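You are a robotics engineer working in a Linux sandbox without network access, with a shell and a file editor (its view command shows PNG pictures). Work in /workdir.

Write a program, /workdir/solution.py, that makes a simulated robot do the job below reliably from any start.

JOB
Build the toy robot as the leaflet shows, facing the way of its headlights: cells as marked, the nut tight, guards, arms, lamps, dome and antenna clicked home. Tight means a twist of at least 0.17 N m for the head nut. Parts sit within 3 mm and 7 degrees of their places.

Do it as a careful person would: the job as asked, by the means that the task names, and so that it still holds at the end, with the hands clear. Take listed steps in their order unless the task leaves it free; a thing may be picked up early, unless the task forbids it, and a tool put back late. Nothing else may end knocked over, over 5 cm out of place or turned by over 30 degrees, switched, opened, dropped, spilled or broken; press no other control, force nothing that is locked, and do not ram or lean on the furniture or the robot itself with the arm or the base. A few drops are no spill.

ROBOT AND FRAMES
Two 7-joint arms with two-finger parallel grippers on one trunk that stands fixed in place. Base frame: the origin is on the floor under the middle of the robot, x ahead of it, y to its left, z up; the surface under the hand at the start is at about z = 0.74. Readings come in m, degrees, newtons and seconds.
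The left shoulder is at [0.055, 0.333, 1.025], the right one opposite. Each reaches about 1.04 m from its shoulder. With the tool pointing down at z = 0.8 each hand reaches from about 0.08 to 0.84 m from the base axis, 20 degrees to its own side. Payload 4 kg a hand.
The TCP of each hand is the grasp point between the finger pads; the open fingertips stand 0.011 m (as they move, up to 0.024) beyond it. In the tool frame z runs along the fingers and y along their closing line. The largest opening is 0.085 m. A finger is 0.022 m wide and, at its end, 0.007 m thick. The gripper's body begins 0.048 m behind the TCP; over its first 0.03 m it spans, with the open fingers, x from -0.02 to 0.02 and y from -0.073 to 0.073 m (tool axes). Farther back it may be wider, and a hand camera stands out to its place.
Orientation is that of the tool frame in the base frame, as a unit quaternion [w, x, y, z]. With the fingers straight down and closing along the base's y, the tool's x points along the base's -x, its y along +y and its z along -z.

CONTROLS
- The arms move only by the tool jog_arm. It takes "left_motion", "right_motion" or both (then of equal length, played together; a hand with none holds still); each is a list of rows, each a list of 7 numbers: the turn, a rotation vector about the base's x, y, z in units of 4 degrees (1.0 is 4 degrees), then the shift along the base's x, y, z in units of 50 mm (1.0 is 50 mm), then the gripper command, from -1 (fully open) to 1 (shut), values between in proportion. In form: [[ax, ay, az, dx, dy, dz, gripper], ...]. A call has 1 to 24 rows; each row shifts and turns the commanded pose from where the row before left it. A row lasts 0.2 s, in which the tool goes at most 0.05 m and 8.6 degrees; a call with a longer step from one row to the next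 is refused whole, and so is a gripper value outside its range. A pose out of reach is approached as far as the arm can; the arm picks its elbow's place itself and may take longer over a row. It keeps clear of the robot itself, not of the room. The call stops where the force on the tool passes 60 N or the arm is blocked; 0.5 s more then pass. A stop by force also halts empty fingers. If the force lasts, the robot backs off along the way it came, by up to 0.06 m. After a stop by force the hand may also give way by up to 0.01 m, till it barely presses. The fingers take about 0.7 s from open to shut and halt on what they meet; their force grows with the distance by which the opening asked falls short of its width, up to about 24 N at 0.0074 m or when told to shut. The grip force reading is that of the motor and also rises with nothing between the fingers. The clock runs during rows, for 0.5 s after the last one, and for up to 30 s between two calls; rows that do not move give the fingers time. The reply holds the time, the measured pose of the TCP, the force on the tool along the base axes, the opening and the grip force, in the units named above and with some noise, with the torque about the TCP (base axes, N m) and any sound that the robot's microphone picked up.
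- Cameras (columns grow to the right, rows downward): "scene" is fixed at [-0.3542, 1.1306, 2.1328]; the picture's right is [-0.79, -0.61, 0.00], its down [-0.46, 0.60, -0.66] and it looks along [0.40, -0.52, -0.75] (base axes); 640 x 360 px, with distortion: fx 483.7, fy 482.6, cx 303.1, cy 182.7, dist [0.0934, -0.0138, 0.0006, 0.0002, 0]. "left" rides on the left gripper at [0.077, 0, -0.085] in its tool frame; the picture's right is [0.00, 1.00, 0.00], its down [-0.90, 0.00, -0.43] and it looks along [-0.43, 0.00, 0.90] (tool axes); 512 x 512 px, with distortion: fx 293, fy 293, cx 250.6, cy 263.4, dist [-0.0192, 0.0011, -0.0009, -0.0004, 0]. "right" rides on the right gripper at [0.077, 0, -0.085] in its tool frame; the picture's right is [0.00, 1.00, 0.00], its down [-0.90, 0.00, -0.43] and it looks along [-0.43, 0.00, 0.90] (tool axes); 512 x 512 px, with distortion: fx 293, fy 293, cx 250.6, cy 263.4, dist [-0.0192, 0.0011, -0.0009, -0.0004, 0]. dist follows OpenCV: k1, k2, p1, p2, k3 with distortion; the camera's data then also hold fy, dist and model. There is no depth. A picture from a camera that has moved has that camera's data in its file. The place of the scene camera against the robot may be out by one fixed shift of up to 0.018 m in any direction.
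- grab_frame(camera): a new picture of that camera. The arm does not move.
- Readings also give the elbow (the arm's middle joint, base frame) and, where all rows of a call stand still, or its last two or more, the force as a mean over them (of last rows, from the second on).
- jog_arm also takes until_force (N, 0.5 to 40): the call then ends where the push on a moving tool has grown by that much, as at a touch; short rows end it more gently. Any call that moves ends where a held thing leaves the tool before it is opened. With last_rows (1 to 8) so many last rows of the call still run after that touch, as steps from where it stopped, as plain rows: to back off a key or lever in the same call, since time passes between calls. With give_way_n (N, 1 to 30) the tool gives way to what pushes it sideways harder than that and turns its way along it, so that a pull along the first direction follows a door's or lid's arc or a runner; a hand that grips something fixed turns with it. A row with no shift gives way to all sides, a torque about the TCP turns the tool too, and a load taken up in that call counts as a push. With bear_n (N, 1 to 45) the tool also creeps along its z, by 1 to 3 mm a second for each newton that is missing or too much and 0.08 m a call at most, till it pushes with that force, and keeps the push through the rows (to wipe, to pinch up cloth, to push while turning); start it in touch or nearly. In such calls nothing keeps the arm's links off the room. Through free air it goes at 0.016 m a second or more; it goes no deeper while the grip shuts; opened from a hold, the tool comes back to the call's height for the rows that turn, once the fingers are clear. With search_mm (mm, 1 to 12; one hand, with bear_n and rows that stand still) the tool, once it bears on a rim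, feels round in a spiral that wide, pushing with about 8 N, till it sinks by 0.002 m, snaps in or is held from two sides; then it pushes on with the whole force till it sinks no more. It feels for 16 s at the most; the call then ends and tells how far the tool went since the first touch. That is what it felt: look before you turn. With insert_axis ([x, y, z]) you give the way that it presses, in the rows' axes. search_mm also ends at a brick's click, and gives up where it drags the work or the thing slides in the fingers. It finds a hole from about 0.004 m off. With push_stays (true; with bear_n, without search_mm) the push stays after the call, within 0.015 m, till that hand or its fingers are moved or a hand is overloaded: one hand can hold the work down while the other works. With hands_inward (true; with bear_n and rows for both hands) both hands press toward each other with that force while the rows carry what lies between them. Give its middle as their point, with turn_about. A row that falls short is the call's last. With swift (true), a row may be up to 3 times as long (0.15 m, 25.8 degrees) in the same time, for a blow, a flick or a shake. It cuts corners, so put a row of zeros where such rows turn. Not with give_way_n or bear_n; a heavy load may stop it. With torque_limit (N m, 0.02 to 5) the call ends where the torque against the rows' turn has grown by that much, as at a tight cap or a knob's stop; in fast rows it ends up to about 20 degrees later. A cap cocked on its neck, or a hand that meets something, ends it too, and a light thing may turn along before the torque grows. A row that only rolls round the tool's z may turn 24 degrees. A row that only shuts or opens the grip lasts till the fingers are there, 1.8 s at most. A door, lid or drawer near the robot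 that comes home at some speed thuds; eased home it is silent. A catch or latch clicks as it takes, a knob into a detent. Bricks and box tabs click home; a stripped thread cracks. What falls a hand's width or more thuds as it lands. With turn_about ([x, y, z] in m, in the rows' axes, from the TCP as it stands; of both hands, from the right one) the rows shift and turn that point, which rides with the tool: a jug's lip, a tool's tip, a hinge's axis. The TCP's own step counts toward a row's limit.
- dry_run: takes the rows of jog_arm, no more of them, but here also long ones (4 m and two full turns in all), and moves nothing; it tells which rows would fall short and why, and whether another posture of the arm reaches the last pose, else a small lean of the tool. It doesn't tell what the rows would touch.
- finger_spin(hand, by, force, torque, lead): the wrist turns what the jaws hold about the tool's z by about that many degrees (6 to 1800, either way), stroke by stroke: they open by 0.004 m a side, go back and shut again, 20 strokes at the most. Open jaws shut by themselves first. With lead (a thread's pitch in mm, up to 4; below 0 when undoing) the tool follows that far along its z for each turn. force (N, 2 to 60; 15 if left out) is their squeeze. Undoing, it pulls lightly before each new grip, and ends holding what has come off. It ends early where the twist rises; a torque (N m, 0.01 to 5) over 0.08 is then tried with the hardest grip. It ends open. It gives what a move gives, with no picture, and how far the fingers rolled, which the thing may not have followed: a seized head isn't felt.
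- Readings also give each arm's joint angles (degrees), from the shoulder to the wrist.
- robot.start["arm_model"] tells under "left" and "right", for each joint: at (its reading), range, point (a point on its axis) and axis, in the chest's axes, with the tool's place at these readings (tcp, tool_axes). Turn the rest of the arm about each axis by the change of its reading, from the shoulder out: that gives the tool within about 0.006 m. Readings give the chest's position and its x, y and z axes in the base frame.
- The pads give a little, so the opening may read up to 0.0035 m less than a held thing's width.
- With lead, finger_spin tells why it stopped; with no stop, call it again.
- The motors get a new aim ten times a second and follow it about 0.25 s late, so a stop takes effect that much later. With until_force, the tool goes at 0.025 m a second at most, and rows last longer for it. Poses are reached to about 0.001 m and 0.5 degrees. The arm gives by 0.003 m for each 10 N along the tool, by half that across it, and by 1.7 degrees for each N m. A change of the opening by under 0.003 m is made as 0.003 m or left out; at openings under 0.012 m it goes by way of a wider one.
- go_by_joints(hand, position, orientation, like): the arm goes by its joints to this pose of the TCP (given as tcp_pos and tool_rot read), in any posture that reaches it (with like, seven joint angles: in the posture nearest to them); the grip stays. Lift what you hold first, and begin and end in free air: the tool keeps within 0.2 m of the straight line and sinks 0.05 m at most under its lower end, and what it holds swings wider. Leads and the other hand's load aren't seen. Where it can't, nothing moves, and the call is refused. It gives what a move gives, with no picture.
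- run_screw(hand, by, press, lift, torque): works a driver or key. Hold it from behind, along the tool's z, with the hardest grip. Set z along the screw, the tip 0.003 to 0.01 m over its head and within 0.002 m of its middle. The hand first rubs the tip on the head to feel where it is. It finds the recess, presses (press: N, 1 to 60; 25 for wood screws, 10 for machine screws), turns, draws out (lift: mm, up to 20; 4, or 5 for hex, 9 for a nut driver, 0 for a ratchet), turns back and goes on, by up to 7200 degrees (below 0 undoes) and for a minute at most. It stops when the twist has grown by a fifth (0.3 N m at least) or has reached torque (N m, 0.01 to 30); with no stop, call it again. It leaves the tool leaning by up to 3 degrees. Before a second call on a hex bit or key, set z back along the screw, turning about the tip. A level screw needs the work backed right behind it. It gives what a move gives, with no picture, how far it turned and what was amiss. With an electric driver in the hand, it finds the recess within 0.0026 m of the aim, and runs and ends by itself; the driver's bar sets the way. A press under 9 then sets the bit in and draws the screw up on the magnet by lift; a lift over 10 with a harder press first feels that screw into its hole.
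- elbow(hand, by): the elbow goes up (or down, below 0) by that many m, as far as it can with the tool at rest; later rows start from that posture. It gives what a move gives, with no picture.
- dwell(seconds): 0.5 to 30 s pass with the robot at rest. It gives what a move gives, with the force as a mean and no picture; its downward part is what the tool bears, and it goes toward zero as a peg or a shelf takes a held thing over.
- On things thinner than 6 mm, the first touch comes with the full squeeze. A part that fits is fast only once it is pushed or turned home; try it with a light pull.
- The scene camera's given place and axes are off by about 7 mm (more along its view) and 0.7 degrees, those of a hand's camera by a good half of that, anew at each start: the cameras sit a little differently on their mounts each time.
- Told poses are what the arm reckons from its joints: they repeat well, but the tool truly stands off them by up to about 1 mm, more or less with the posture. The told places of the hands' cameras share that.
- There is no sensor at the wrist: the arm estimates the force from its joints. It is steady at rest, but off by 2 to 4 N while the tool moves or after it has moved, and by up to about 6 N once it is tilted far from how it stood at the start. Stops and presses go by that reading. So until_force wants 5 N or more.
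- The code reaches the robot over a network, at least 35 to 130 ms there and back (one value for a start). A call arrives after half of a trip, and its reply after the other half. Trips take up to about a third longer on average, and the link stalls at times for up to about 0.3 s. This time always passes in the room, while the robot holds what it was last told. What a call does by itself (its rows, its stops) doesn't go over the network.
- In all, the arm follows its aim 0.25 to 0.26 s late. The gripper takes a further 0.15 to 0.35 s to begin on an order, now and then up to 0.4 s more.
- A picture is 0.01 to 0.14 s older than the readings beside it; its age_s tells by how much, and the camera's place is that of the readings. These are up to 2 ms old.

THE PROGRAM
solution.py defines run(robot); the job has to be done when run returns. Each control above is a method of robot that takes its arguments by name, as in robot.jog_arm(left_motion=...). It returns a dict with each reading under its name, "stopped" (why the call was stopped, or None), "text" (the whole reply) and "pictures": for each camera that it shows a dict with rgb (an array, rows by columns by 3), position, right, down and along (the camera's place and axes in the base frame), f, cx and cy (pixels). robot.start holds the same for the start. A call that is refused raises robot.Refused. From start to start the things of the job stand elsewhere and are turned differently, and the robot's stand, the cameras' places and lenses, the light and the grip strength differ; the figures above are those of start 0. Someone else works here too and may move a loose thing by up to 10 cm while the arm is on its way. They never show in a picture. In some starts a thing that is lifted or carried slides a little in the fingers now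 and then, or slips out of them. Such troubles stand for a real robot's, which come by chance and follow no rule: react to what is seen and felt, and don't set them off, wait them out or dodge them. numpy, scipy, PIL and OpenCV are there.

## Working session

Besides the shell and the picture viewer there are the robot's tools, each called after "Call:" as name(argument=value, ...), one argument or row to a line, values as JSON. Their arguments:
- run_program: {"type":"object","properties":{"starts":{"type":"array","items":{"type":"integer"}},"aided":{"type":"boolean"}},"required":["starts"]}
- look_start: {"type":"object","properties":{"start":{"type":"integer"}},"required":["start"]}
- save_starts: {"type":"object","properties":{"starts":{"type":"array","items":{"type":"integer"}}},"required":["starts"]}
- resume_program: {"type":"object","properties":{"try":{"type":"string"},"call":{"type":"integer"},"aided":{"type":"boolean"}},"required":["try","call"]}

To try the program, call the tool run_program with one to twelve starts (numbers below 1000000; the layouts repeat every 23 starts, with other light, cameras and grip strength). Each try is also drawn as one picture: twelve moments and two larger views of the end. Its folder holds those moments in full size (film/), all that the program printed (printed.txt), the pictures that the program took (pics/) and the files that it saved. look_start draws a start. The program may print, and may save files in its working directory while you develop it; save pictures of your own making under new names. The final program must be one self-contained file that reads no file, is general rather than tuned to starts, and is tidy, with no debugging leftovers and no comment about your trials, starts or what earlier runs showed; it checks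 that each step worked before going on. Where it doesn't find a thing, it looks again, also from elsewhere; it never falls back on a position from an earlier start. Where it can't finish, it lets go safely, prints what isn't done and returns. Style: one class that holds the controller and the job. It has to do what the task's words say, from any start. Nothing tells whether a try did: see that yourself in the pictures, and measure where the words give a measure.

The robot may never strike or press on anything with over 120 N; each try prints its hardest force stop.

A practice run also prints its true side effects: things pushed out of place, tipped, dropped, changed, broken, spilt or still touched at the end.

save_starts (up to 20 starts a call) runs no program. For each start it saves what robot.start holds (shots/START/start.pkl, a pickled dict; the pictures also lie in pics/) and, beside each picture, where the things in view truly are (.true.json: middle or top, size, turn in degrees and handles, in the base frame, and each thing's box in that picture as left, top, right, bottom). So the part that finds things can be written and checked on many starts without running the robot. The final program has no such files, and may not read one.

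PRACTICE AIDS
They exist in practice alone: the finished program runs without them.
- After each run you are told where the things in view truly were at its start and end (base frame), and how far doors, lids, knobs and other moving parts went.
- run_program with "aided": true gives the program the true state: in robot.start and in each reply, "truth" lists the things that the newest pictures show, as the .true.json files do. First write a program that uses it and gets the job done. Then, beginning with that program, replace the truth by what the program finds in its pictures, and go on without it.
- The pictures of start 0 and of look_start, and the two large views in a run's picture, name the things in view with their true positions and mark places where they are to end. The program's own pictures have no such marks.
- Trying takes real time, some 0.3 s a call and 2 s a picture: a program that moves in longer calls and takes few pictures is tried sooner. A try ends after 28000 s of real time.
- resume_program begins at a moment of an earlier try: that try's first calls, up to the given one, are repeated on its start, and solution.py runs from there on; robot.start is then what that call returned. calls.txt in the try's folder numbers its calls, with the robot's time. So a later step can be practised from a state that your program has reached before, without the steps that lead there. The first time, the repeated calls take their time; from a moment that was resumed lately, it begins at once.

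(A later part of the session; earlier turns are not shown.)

View /workdir/view/a.png

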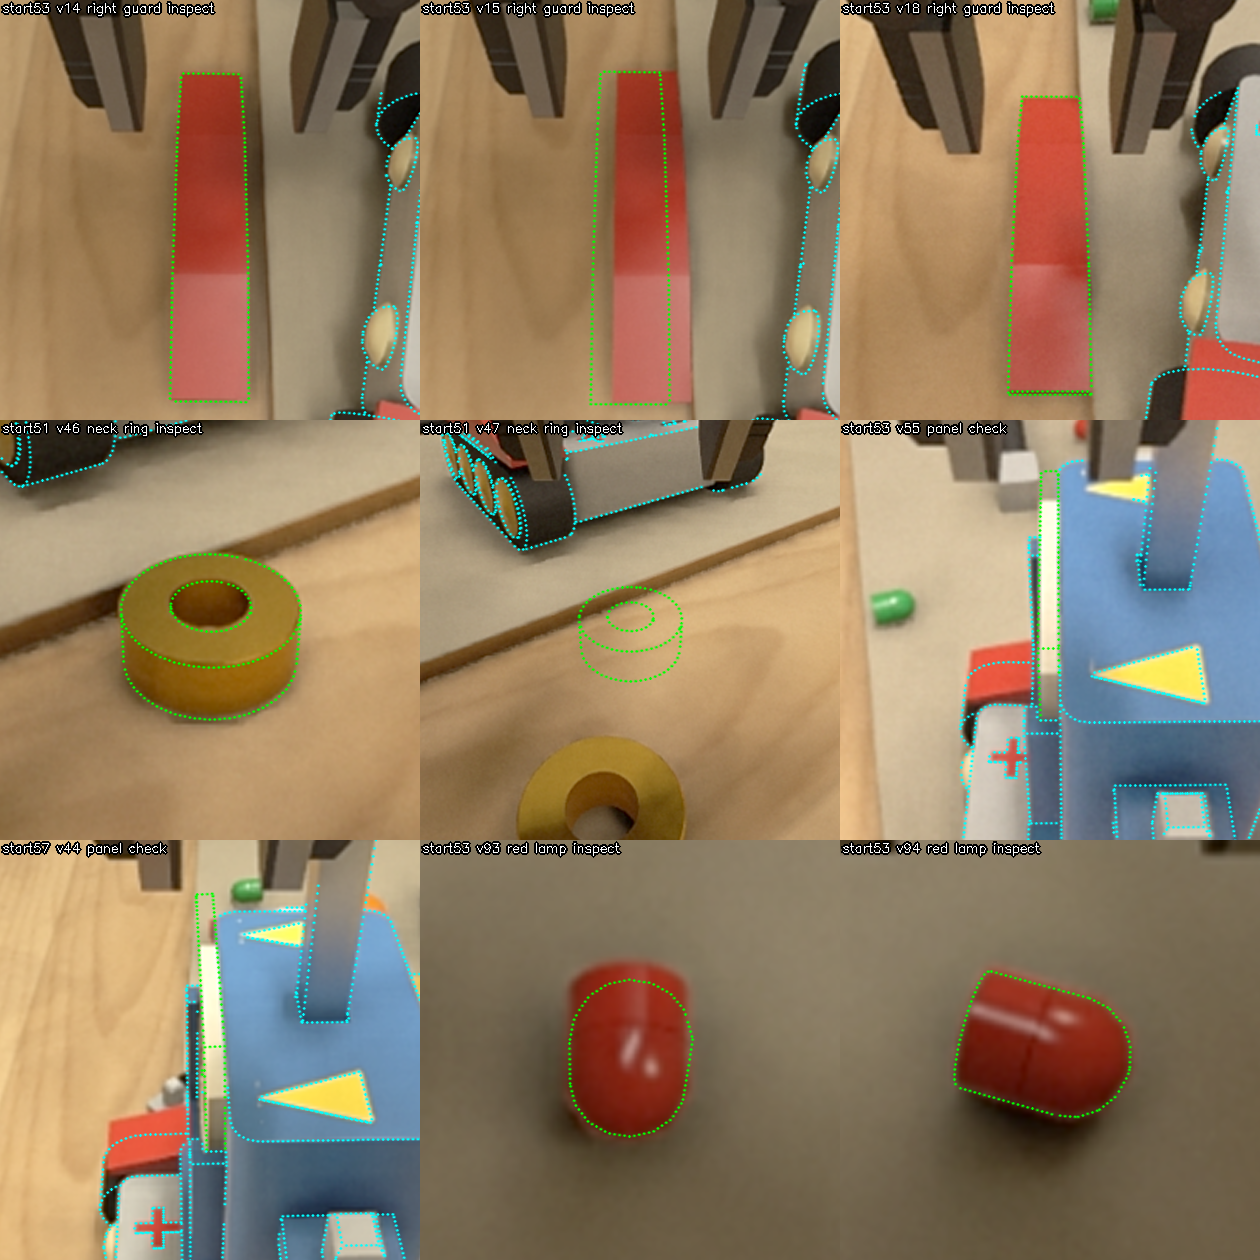

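```bash
cd /workdir; wc -l src/*.py; cat src/j_job.py
```

```text
   96 src/a_head.py
  105 src/b_kin.py
  123 src/c_mesh.py
  177 src/d_shapes.py
  106 src/e_render.py
   81 src/f_colour.py
  128 src/g_fit.py
  221 src/h_find.py
  352 src/i_room.py
  447 src/j_job.py
 1836 total


# ---------------------------------------------------------------- the controller and the job

SURVEY = [("left", (0.45, 0.52), 100), ("right", (0.45, -0.26), -90), ("right", (0.45, -0.02), -90), ("left", (0.45, 0.27), 90)]
PECKS = np.array([(0, 0), (0, 0), (1, 0), (-1, 0), (0, 1), (0, -1), (1, 1), (-1, -1), (1, -1), (-1, 1)]) * 0.9 * MM


@functools.lru_cache(8)
def finger_mesh(tenths):
    return mesh(finger_pieces(tenths * 0.1 * MM), 20)


class ToyBuilder:
    """Finds the parts with the hand cameras and fits them in the leaflet's order, checking each one."""

    def __init__(self, robot):
        self.robot, self.state = robot, robot.start
        self.orders = dict.fromkeys(HANDS, -1.0)
        self.mounts = dict.fromkeys(HANDS, MOUNT)
        self.biases = {hand: np.zeros(3) for hand in HANDS}
        self.misreadings = {hand: [] for hand in HANDS}
        self.whites = dict.fromkeys(HANDS, np.full(3, 128.0))
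        self.mat, self.fixtures = shift(0.48, 0.06, MAT_TOP), []
        self.loose, self.toy, self.held = [], {}, None
        self.clicked = False

    # ------------------------------------------------------------ moving

    def call(self, control, **arguments):
        """Works a control; tells whether it ran to its end, and breaks off the try if the held part is gone."""
        self.state = getattr(self.robot, control)(**arguments)
        self.clicked |= any(sound in self.state["text"].partition("heard:")[2] for sound in ("snap", "click"))
        if self.held and self.width(self.held.hand) < 0.5 * self.held.width:
            part, self.held = self.held, None
            part.T, part.last = None, self.tool(part.hand)[:3, 3]
            raise InterruptedError("the %s slipped out of the fingers" % part.kind.name)
        if self.held and self.state["stopped"] and control != "dwell":
            stopped = self.state["stopped"]
            self.call("dwell", seconds=0.5)
            return not stopped
        return not self.state["stopped"]

    def reading(self, hand):
        w, *xyz = self.state[hand + "_tool_rot"]
        return pose(self.state[hand + "_tcp_pos"], Rotation.from_quat([*xyz, w]).as_matrix())

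    def tool(self, hand):
        return shift(self.biases[hand] + np.mean(self.misreadings[hand], axis=0)) @ self.reading(hand)

    def width(self, hand):
        return self.state[hand + "_grip_width"]

    def jog(self, hand, poses, **options):
        """Moves through the poses; tells whether nothing stopped the hand."""
        poses = [self.tool(hand)] + list(poses)
        rows = [[*np.degrees(step[3:]) / 4, *step[:3] / 0.05, self.orders[hand]] for step in map(offset, poses[1:], poses[:-1])]
        return all(self.call("jog_arm", **{hand + "_motion": rows[k:k + 24]}, **options) for k in range(0, len(rows), 24))

    def glide(self, hand, goal, stride=0.01, **options):
        return self.jog(hand, between(self.tool(hand), goal, stride), **options)

    def creep(self, hand, goal, stride=0.005, force=8):
        """A straight, slow move that ends at a touch."""
        start = self.tool(hand)
        count = int(max(np.ceil(np.divide(apart(goal, start), (stride, 4)))))
        return self.jog(hand, [nudged(start, offset(goal, start) * (k + 1) / count) for k in range(count)], until_force=force)

    def settle(self, hand, goal):
        """Takes out what the arm is still off its goal."""
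        for _ in range(3):
            distance, degrees = apart(goal, self.tool(hand))
            if distance < 0.3 * MM and degrees < 0.3:
                return
            self.glide(hand, goal, 0.005)

    def grip(self, hand, opening):
        self.orders[hand] = float(np.clip(1 - 2 * opening / 0.085, -1, 1))
        self.call("jog_arm", **{hand + "_motion": [[0, 0, 0, 0, 0, 0, self.orders[hand]]]})

    def travel(self, hand, goal, opening=None):
        """Goes to a pose in free air, over what stands between; tells whether it got there."""
        if opening is not None:
            self.orders[hand] = float(np.clip(1 - 2 * opening / 0.085, -1, 1))
        if abs(swivel(hand, self.state[hand + "_joint angles"])) > 14:
            self.call("elbow", hand=hand, by=0.3)
        narrow, wide = np.round(sorted([self.width(hand), opening or self.width(hand)]), 2)
        points = [probe for probe, _ in hand_probes(narrow, wide)[2:]]
        if self.held:
            points.append(moved(inverse(self.held.hold), self.held.kind.shape.cloud[::7]))
        path = route(self.relief(self.held), hand, np.array(self.state[hand + "_joint angles"]), self.tool(hand), goal,
                     np.concatenate(points), self.tool(OTHER[hand]))
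        if path is None:
            return False
        return self.jog(hand, path) and apart(goal, self.tool(hand))[0] < 8 * MM

    def make_way(self, hand):
        """Parks the other hand."""
        other = OTHER[hand]
        if apart(self.tool(other), PARKS[other])[0] > 0.02:
            self.travel(other, PARKS[other], 0.085)

    # ------------------------------------------------------------ seeing

    def view_of(self, hand, picture):
        matrix = np.array([[picture["f"], 0, picture["cx"]], [0, picture["fy"], picture["cy"]], [0, 0, 1]])
        warp = cv2.initUndistortRectifyMap(matrix, np.array(picture["dist"]), None, matrix, picture["rgb"].shape[1::-1], cv2.CV_32FC1)
        axes = Rotation.from_matrix(np.transpose([picture[k] for k in ("right", "down", "along")])).as_matrix()
        told = pose(picture["position"], axes) @ inverse(MOUNT)
        self.misreadings[hand].append(told[:3, 3] - self.reading(hand)[:3, 3])
        tool = shift(self.biases[hand]) @ told
        view = Record(image=cv2.remap(picture["rgb"], *warp, cv2.INTER_CUBIC, borderMode=cv2.BORDER_REPLICATE),
                      focal=matrix.diagonal()[:2], centre=matrix[:2, 2], hand=hand, told=told, tool=tool,
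                      camera=tool @ self.mounts[hand], fingers=finger_mesh(round(self.width(hand) / MM * 10)),
                      white=self.whites[hand], slack=0.4 * MM)
        view.tones = colour_index(view, view.image).astype(np.int32)
        return view

    def look(self, hand):
        self.call("dwell", seconds=0.5)
        return self.view_of(hand, self.robot.grab_frame(camera=hand)["pictures"][hand])

    def look_at(self, point, distance, directions, hands=HANDS):
        """A list with a view of the point, along one of the directions if possible; empty if no hand gets there."""
        maps = self.relief(self.held)
        options = [(cost, hand, tool) for hand in hands for tool, cost in zip(*viewpoints(maps, hand, point, distance, directions))]
        for cost, hand, tool in sorted(options, key=lambda option: option[0])[:6]:
            if np.isfinite(cost):
                self.make_way(hand)
                if self.travel(hand, tool, None if self.held else 0.085):
                    return [self.look(hand)]
        return []

    def look_round(self, places):
        views = []
        for hand, (x, y), yaw in places:
            goal = pose((x, y, 1.06), downward(yaw))
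            if abs(y - self.tool(OTHER[hand])[1, 3]) < 0.35:
                self.make_way(hand)
            if self.travel(hand, goal, 0.085):
                views.append(self.look(hand))
        return views

    def bodies(self, *but):
        parts = [p for p in [*self.toy.values(), *self.loose] if p.T is not None and not any(p is other for other in but)]
        return self.fixtures + [(p.kind.shape, p.T) for p in parts]

    def relief(self, *but):
        return relief(self.mat, [(STANDS, self.mat)] + self.bodies(*but))

    def whiten(self, views):
        for hand in HANDS:
            self.whites[hand] = whiteness([view for view in views if view.hand == hand])
        for view in views:
            view.white = self.whites[view.hand]
            view.tones = colour_index(view, view.image).astype(np.int32)

    def survey(self):
        """Calibrates the cameras and finds the mat, the leaflet and all the parts."""
        views = [self.view_of(hand, self.state["pictures"][hand]) for hand in HANDS] + self.look_round(SURVEY)
        self.whiten(views)
        self.mounts, self.biases = calibrate(views, [], (28, 20, 12, 6, 3))
        self.mat = find_mat(views).T
        self.fixtures = [(LEAFLET, find_leaflet(views, self.mat).T), (STANDS, self.mat)]
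        base = self.toy["base"] = Record(kind=KINDS["base"], T=search(KINDS["base"], views, self.fixtures, self.mat, SIDES[:1]).T)
        for hand, yaw, descent in (("left", 60, 72), ("left", 5, 55), ("right", -5, 55), ("right", -60, 72)):
            views += self.look_at(moved(base.T, (0, 0, 0.05)), 0.34, slope(yaw, descent), [hand])
        self.whiten(views)
        mark = Record(shape=base.kind.shape, T=base.T, prior=certainty((0.02, 0.02, 1e-4), (0.02, 0.02, 5)))
        mark.T = pose(np.r_[base.T[:2, 3], MAT_TOP], turn(2, heading(base.T)))
        self.mounts, self.biases = calibrate(views, [mark], (8, 6, 4, 3, 2, 1.5))
        base.T = mark.T
        self.mat = fit(MAT, self.mat, certainty((0.01, 0.01, 1e-4), (0.02, 0.02, 2)), views, self.bodies(), (3, 2)).T
        self.fixtures[1] = (STANDS, self.mat)
        for kind in list(KINDS.values())[1:]:
            for _ in range(kind.count):
                self.loose.append(Record(kind=kind, T=None, last=None))
                self.find(self.loose[-1], views, kind.lies)
        self.orient(base, views)

    def find(self, part, views, sides):
        """Searches views for a part; tells whether they show it."""
        part.T, part.views = None, views
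        homes = {"panel": shift(np.r_[PANEL_SLOT, 0] * MM) @ turn(2, 180), "antenna": shift(np.r_[ANTENNA_BLOCK, 0] * MM)}
        if part.kind.name in homes:
            mark_free(views, self.bodies(), self.mat)
            found = judged(part.kind, self.mat @ homes[part.kind.name], certainty((0.002, 0.002, 0.0005), (3, 3, 2)), views, self.bodies())
            if found.match > 0.45:
                part.T = found.T
                return True
        found = search(part.kind, views, self.bodies(), self.mat, sides)
        if found.merit > 0.5:
            part.T = found.T
        return part.T is not None

    def recover(self, part):
        """Looks for a lost part, first round the place where it was last."""
        views = []
        if part.last is not None:
            for yaw in (-70, 70):
                views += self.look_at(np.r_[part.last[:2], MAT_TOP], 0.33, slope(yaw, 70))
            if views and self.find(part, views, SIDES):
                return True
        return self.find(part, views + self.look_round(SURVEY), SIDES)

    def orient(self, part, views):
        """Tells a part's front from its back, with more looks at them if need be."""
        for more in range(3):
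            mark_free(views, self.bodies(part), self.mat)
            proof = facing(part.kind, part.T, views)
            if abs(proof) > 150 or more == 2:
                break
            sights = [slope(heading(part.T) + a + 40 * more, 50) for a in (0, 180)]
            views = views + self.look_at(moved(part.T, part.kind.shape.middle), 0.27, sights)
        if proof < 0:
            part.T = part.T @ turn(2, 180)

    def inspect(self, part, view):
        """Refines a loose part's pose in a close view; tells whether it still lies where it was seen."""
        kind, others = part.kind, self.bodies(part)
        middle = moved(part.T, kind.shape.middle)
        for old in part.views:
            old.slack = 1.5 * MM
        views = [view] + sorted(part.views, key=lambda old: np.linalg.norm(old.camera[:3, 3] - middle))[:5]
        mark_free(views, others, self.mat)
        if kind.name in ("panel", "antenna") and part.T[2, 2] > 0.98:
            found = judged(kind, part.T, certainty((0.002, 0.002, 0.0007), (3, 3, 2)), views, others, (7, 4, 2.5, 1.5))
        else:
            found = identify(kind, middle, views, others, self.mat, kind.lies, [part.T])
        close = fit(kind.shape, found.T, found.information, [view], others, (2,))
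        if close.match < 0.4:
            return False
        part.T, part.views = nearest_alike(kind, found.T, part.T), views
        return True

    def track(self, view, parent=None):
        """Brings the toy's pose, and that of one of its parts, into line with a view; tells whether it is there."""
        base, parts = self.toy["base"], list(self.toy.values())
        whole = joined([(p.kind.shape, inverse(base.T) @ p.T) for p in parts])
        view.slack = 0.05 * MM
        level = pose(np.r_[base.T[:2, 3], MAT_TOP], turn(2, heading(base.T)))
        found = fit(whole, level, certainty((0.003, 0.003, 0.0007), (0.15, 0.15, 2)), [view], self.bodies(*parts), (6, 3, 2, 1.5))
        if found.match < 0.3:
            return False
        change = found.T @ inverse(base.T)
        for part in parts:
            part.T = change @ part.T
        if parent is not None and parent is not base:
            found = fit(parent.kind.shape, parent.T, certainty(0.0005, (0.4, 0.4, 2)), [view], self.bodies(parent), (3, 2, 1.5))
            if found.match > 0.3:
                parent.T = found.T
        return True

    def regard_held(self, view):
        """Measures how the part sits in the fingers."""
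        part = self.held
        guess = view.tool @ inverse(part.hold)
        prior = certainty((0.001, 0.0003, 0.001), (1.5, 3, 1.5), view.tool, view.tool[:3, 3] - guess[:3, 3])
        view.slack = 0.05 * MM
        found = fit(part.kind.shape, guess, prior, [view], self.bodies(part), (8, 4, 2.5, 1.5))
        part.T = found.T if found.match > 0.3 else guess
        part.hold = inverse(part.T) @ view.tool
        return found.match > 0.3

    # ------------------------------------------------------------ handling

    def take(self, part, move):
        """Picks a part up as planned; tells whether it is in the fingers."""
        hand, before = move.hand, move.start
        self.make_way(hand)
        tool = move.start @ move.hold
        if not self.travel(hand, shift(0.055 * way_out(tool)) @ tool, move.opening):
            return False
        part.T = before
        if not self.inspect(part, self.look(hand)):
            part.T, part.last = None, part.T[:3, 3]
            return False
        if np.any(np.greater(apart(part.T, before), (5 * MM, 7))):
            return False
        tool = part.T @ move.hold
        self.glide(hand, shift(0.045 * way_out(tool)) @ tool)
        self.creep(hand, tool)
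        if apart(self.tool(hand), tool)[0] < 3 * MM:
            self.settle(hand, tool)
            self.grip(hand, 0)
            if -4 * MM < self.width(hand) - move.width < 3 * MM:
                part.hold, part.hand, part.width = inverse(part.T) @ self.tool(hand), hand, self.width(hand)
                self.held = part
                if self.glide(hand, shift(0.025 * way_out(tool)) @ tool, 0.006):
                    return True
        self.held = None
        self.grip(hand, move.opening)
        self.glide(hand, shift(0.055 * way_out(tool)) @ tool)
        return False

    def let_go(self, move):
        hand, part = move.hand, self.held
        part.T, self.held = self.tool(hand) @ inverse(part.hold), None
        self.grip(hand, openings(move.width)[1])
        self.glide(hand, shift(0.045 * way_out(self.tool(hand))) @ self.tool(hand), 0.008)

    def set_down(self, move):
        """Leaves the held part on the mat."""
        hand, part = move.hand, self.held
        self.travel(hand, shift(0.03 * UP) @ move.goal @ part.hold)
        self.regard_held(self.look(hand))
        self.creep(hand, move.goal @ part.hold)
        self.let_go(move)
        side = min(SIDES, key=lambda side: angle(side[2, :3], move.goal[2, :3]))
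        part.T = standing(part.kind.shape, aligning(move.goal[:3, :3] @ side[2, :3], UP) @ move.goal,
                          np.r_[moved(move.goal, part.kind.shape.middle)[:2], MAT_TOP])
        part.views = [self.look(hand)]

    def insert(self, step, move):
        """Brings the held part over its seat and lowers it in; tells whether it went in."""
        hand, part, parent = move.hand, self.held, self.toy[step.parent]
        goal = inverse(parent.T) @ move.goal
        drop = (move.goal - parent.T @ step.seat)[2, 3]
        over = lambda height, aside=(0, 0): shift(parent.T[:3, :3] @ np.r_[aside, height - drop]) @ parent.T @ goal @ part.hold
        if not self.travel(hand, over(step.depth + (0.05 if step.gate else 0.03), (0, step.gate * 2))):
            return False
        view = self.look(hand)
        self.regard_held(view)
        self.track(view, parent)
        if step.gate:
            self.glide(hand, over(step.depth + 5 * MM, (0, step.gate)))
        for peck in PECKS:
            self.settle(hand, over(step.depth + 3 * MM))
            view = self.look(hand)
            self.regard_held(view)
            self.track(view, parent)
            self.settle(hand, over(step.depth + 2 * MM, peck))
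            entered = max(step.depth - 6 * MM, drop)
            self.creep(hand, over(entered, peck), 0.002, 6)
            self.height = (self.tool(hand) - over(0))[2, 3]
            if step.label == "nut":
                return True
            if (self.tool(hand) - over(entered))[2, 3] < 2 * MM:
                break
        else:
            return False
        self.creep(hand, over(drop + 4 * MM, peck), 0.005, 12)
        self.creep(hand, over(drop - (1.5 * MM if drop < 0.5 * MM else 0), peck), 0.002, 8)
        self.height = (self.tool(hand) - over(0))[2, 3]
        return True

    def check(self, step, part, view):
        """Measures a part that was let go on the toy; tells whether it sits in its seat."""
        parent = self.toy[step.parent]
        part.T = nearest_alike(part.kind, parent.T @ step.seat, part.T)
        self.track(view, parent)
        seat = nearest_alike(part.kind, parent.T @ step.seat, part.T)
        prior = certainty((0.0007, 0.0007, 0.005), (2, 2, 3))
        fits = [fit(part.kind.shape, shift(up * UP) @ seat, prior, [view], self.bodies(part), (5, 3, 2, 1.5))
                for up in np.arange(0, min(step.depth, 0.03) + MM, 4 * MM)]
        found = max(fits, key=lambda found: found.match)
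        part.T = found.T
        self.fault = offset(found.T, seat)
        return found.match > 0.3 and np.all(np.less(apart(found.T, seat), (2.5 * MM, 6)))

    def mount(self, step):
        """One try at a step; tells whether the part now sits on the toy."""
        candidates = [p for p in self.loose if p.kind is step.kind]
        for part in candidates:
            if part.T is None:
                self.recover(part)
        plans = []
        for part in (p for p in candidates if p.T is not None):
            maps = self.relief(part)
            direct = lambda T: best_move(step.kind, maps, T, *seats(step, self.toy[step.parent].T), step.depth + 0.03, step.label == "nut")
            plans.append((direct(part.T), part))
        if not plans:
            return False
        move, part = min(plans, key=lambda plan: plan[0].cost)
        if move.cost > 6:
            maps = self.relief(part)
            detour = best_stopover(step.kind, maps, part.T, free_spot(maps, np.array([0.42, 0.05])), lambda T: direct(T).cost)
            if np.isfinite(detour.cost):
                if self.take(part, detour):
                    self.set_down(detour)
                return False
        if step.label == "head":
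            before = part.T
            self.orient(part, part.views)
            if part.T is not before:
                return False
        if not np.isfinite(move.cost) or not self.take(part, move):
            return False
        if not self.insert(step, move):
            raise RuntimeError("the %s did not go in" % step.label)
        if step.click is not None:
            self.push(move.hand)
        if step.label == "nut":
            self.tighten(move)
        self.let_go(move)
        self.loose = [p for p in self.loose if p is not part]
        self.toy[step.label] = part
        seated = self.check(step, part, self.look(move.hand))
        if step.click is not None and not self.clicked:
            self.press(moved(part.T, step.click))
            seated = self.check(step, part, self.look(move.hand))
        return True

    def push(self, hand, force=22):
        """Bears down on what is under the hand."""
        self.call("jog_arm", **{hand + "_motion": [[0, 0, 0, 0, 0, 0, self.orders[hand]]] * 10}, bear_n=force, insert_axis=[0, 0, -1])

    def press(self, point):
        """Presses on a point of the toy with the shut fingers."""
        yaws, leans = np.reshape(np.meshgrid(np.arange(0, 360, 15), (0, -10, 10, -20, 20)), (2, -1))
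        tools = shift(point) @ turn(2, yaws) @ turn(1, 180.0 - leans) @ shift(0, 0, -finger_tip(0))
        costs = station_costs(self.relief(), shift(8 * MM * UP) @ tools, 0.0, 0.0, 0.03) + np.abs(leans) / 10
        k, best = np.unravel_index(np.argmin(costs), costs.shape)
        hand, tool = HANDS[k], tools[best]
        self.make_way(hand)
        if np.isfinite(costs.min()) and self.travel(hand, shift(0.03 * UP) @ tool, 0.0):
            self.creep(hand, shift(-2 * MM * UP) @ tool)
            self.push(hand, 30)
            self.glide(hand, shift(0.03 * UP) @ tool)
            self.grip(hand, 0.05)

    def tighten(self, move):
        hand, part = move.hand, self.held
        spare = min(160 - SIDE[hand] * self.state[hand + "_joint angles"][6], 192)
        rows = [[0, 0, -2, 0, 0, 0, 1]] * max(int(spare / 8), 1)
        self.call("jog_arm", **{hand + "_motion": rows}, bear_n=5, insert_axis=[0, 0, -1], torque_limit=0.15)
        self.held = None
        for _ in range(4):
            self.call("finger_spin", hand=hand, by=720, lead=2, torque=0.25, force=20)
            if "twist" in str(self.state["stopped"]) or "torque" in str(self.state["stopped"]):
                break
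        self.held, part.width = part, 0

    def attempt(self, step):
        self.clicked = False
        try:
            return self.mount(step)
        except InterruptedError:
            return False

    def build(self):
        self.survey()
        for step in STEPS:
            if not any(self.attempt(step) for _ in range(6)):
                raise RuntimeError("the %s is not fitted" % step.label)
        for hand in HANDS:
            self.make_way(hand)
```

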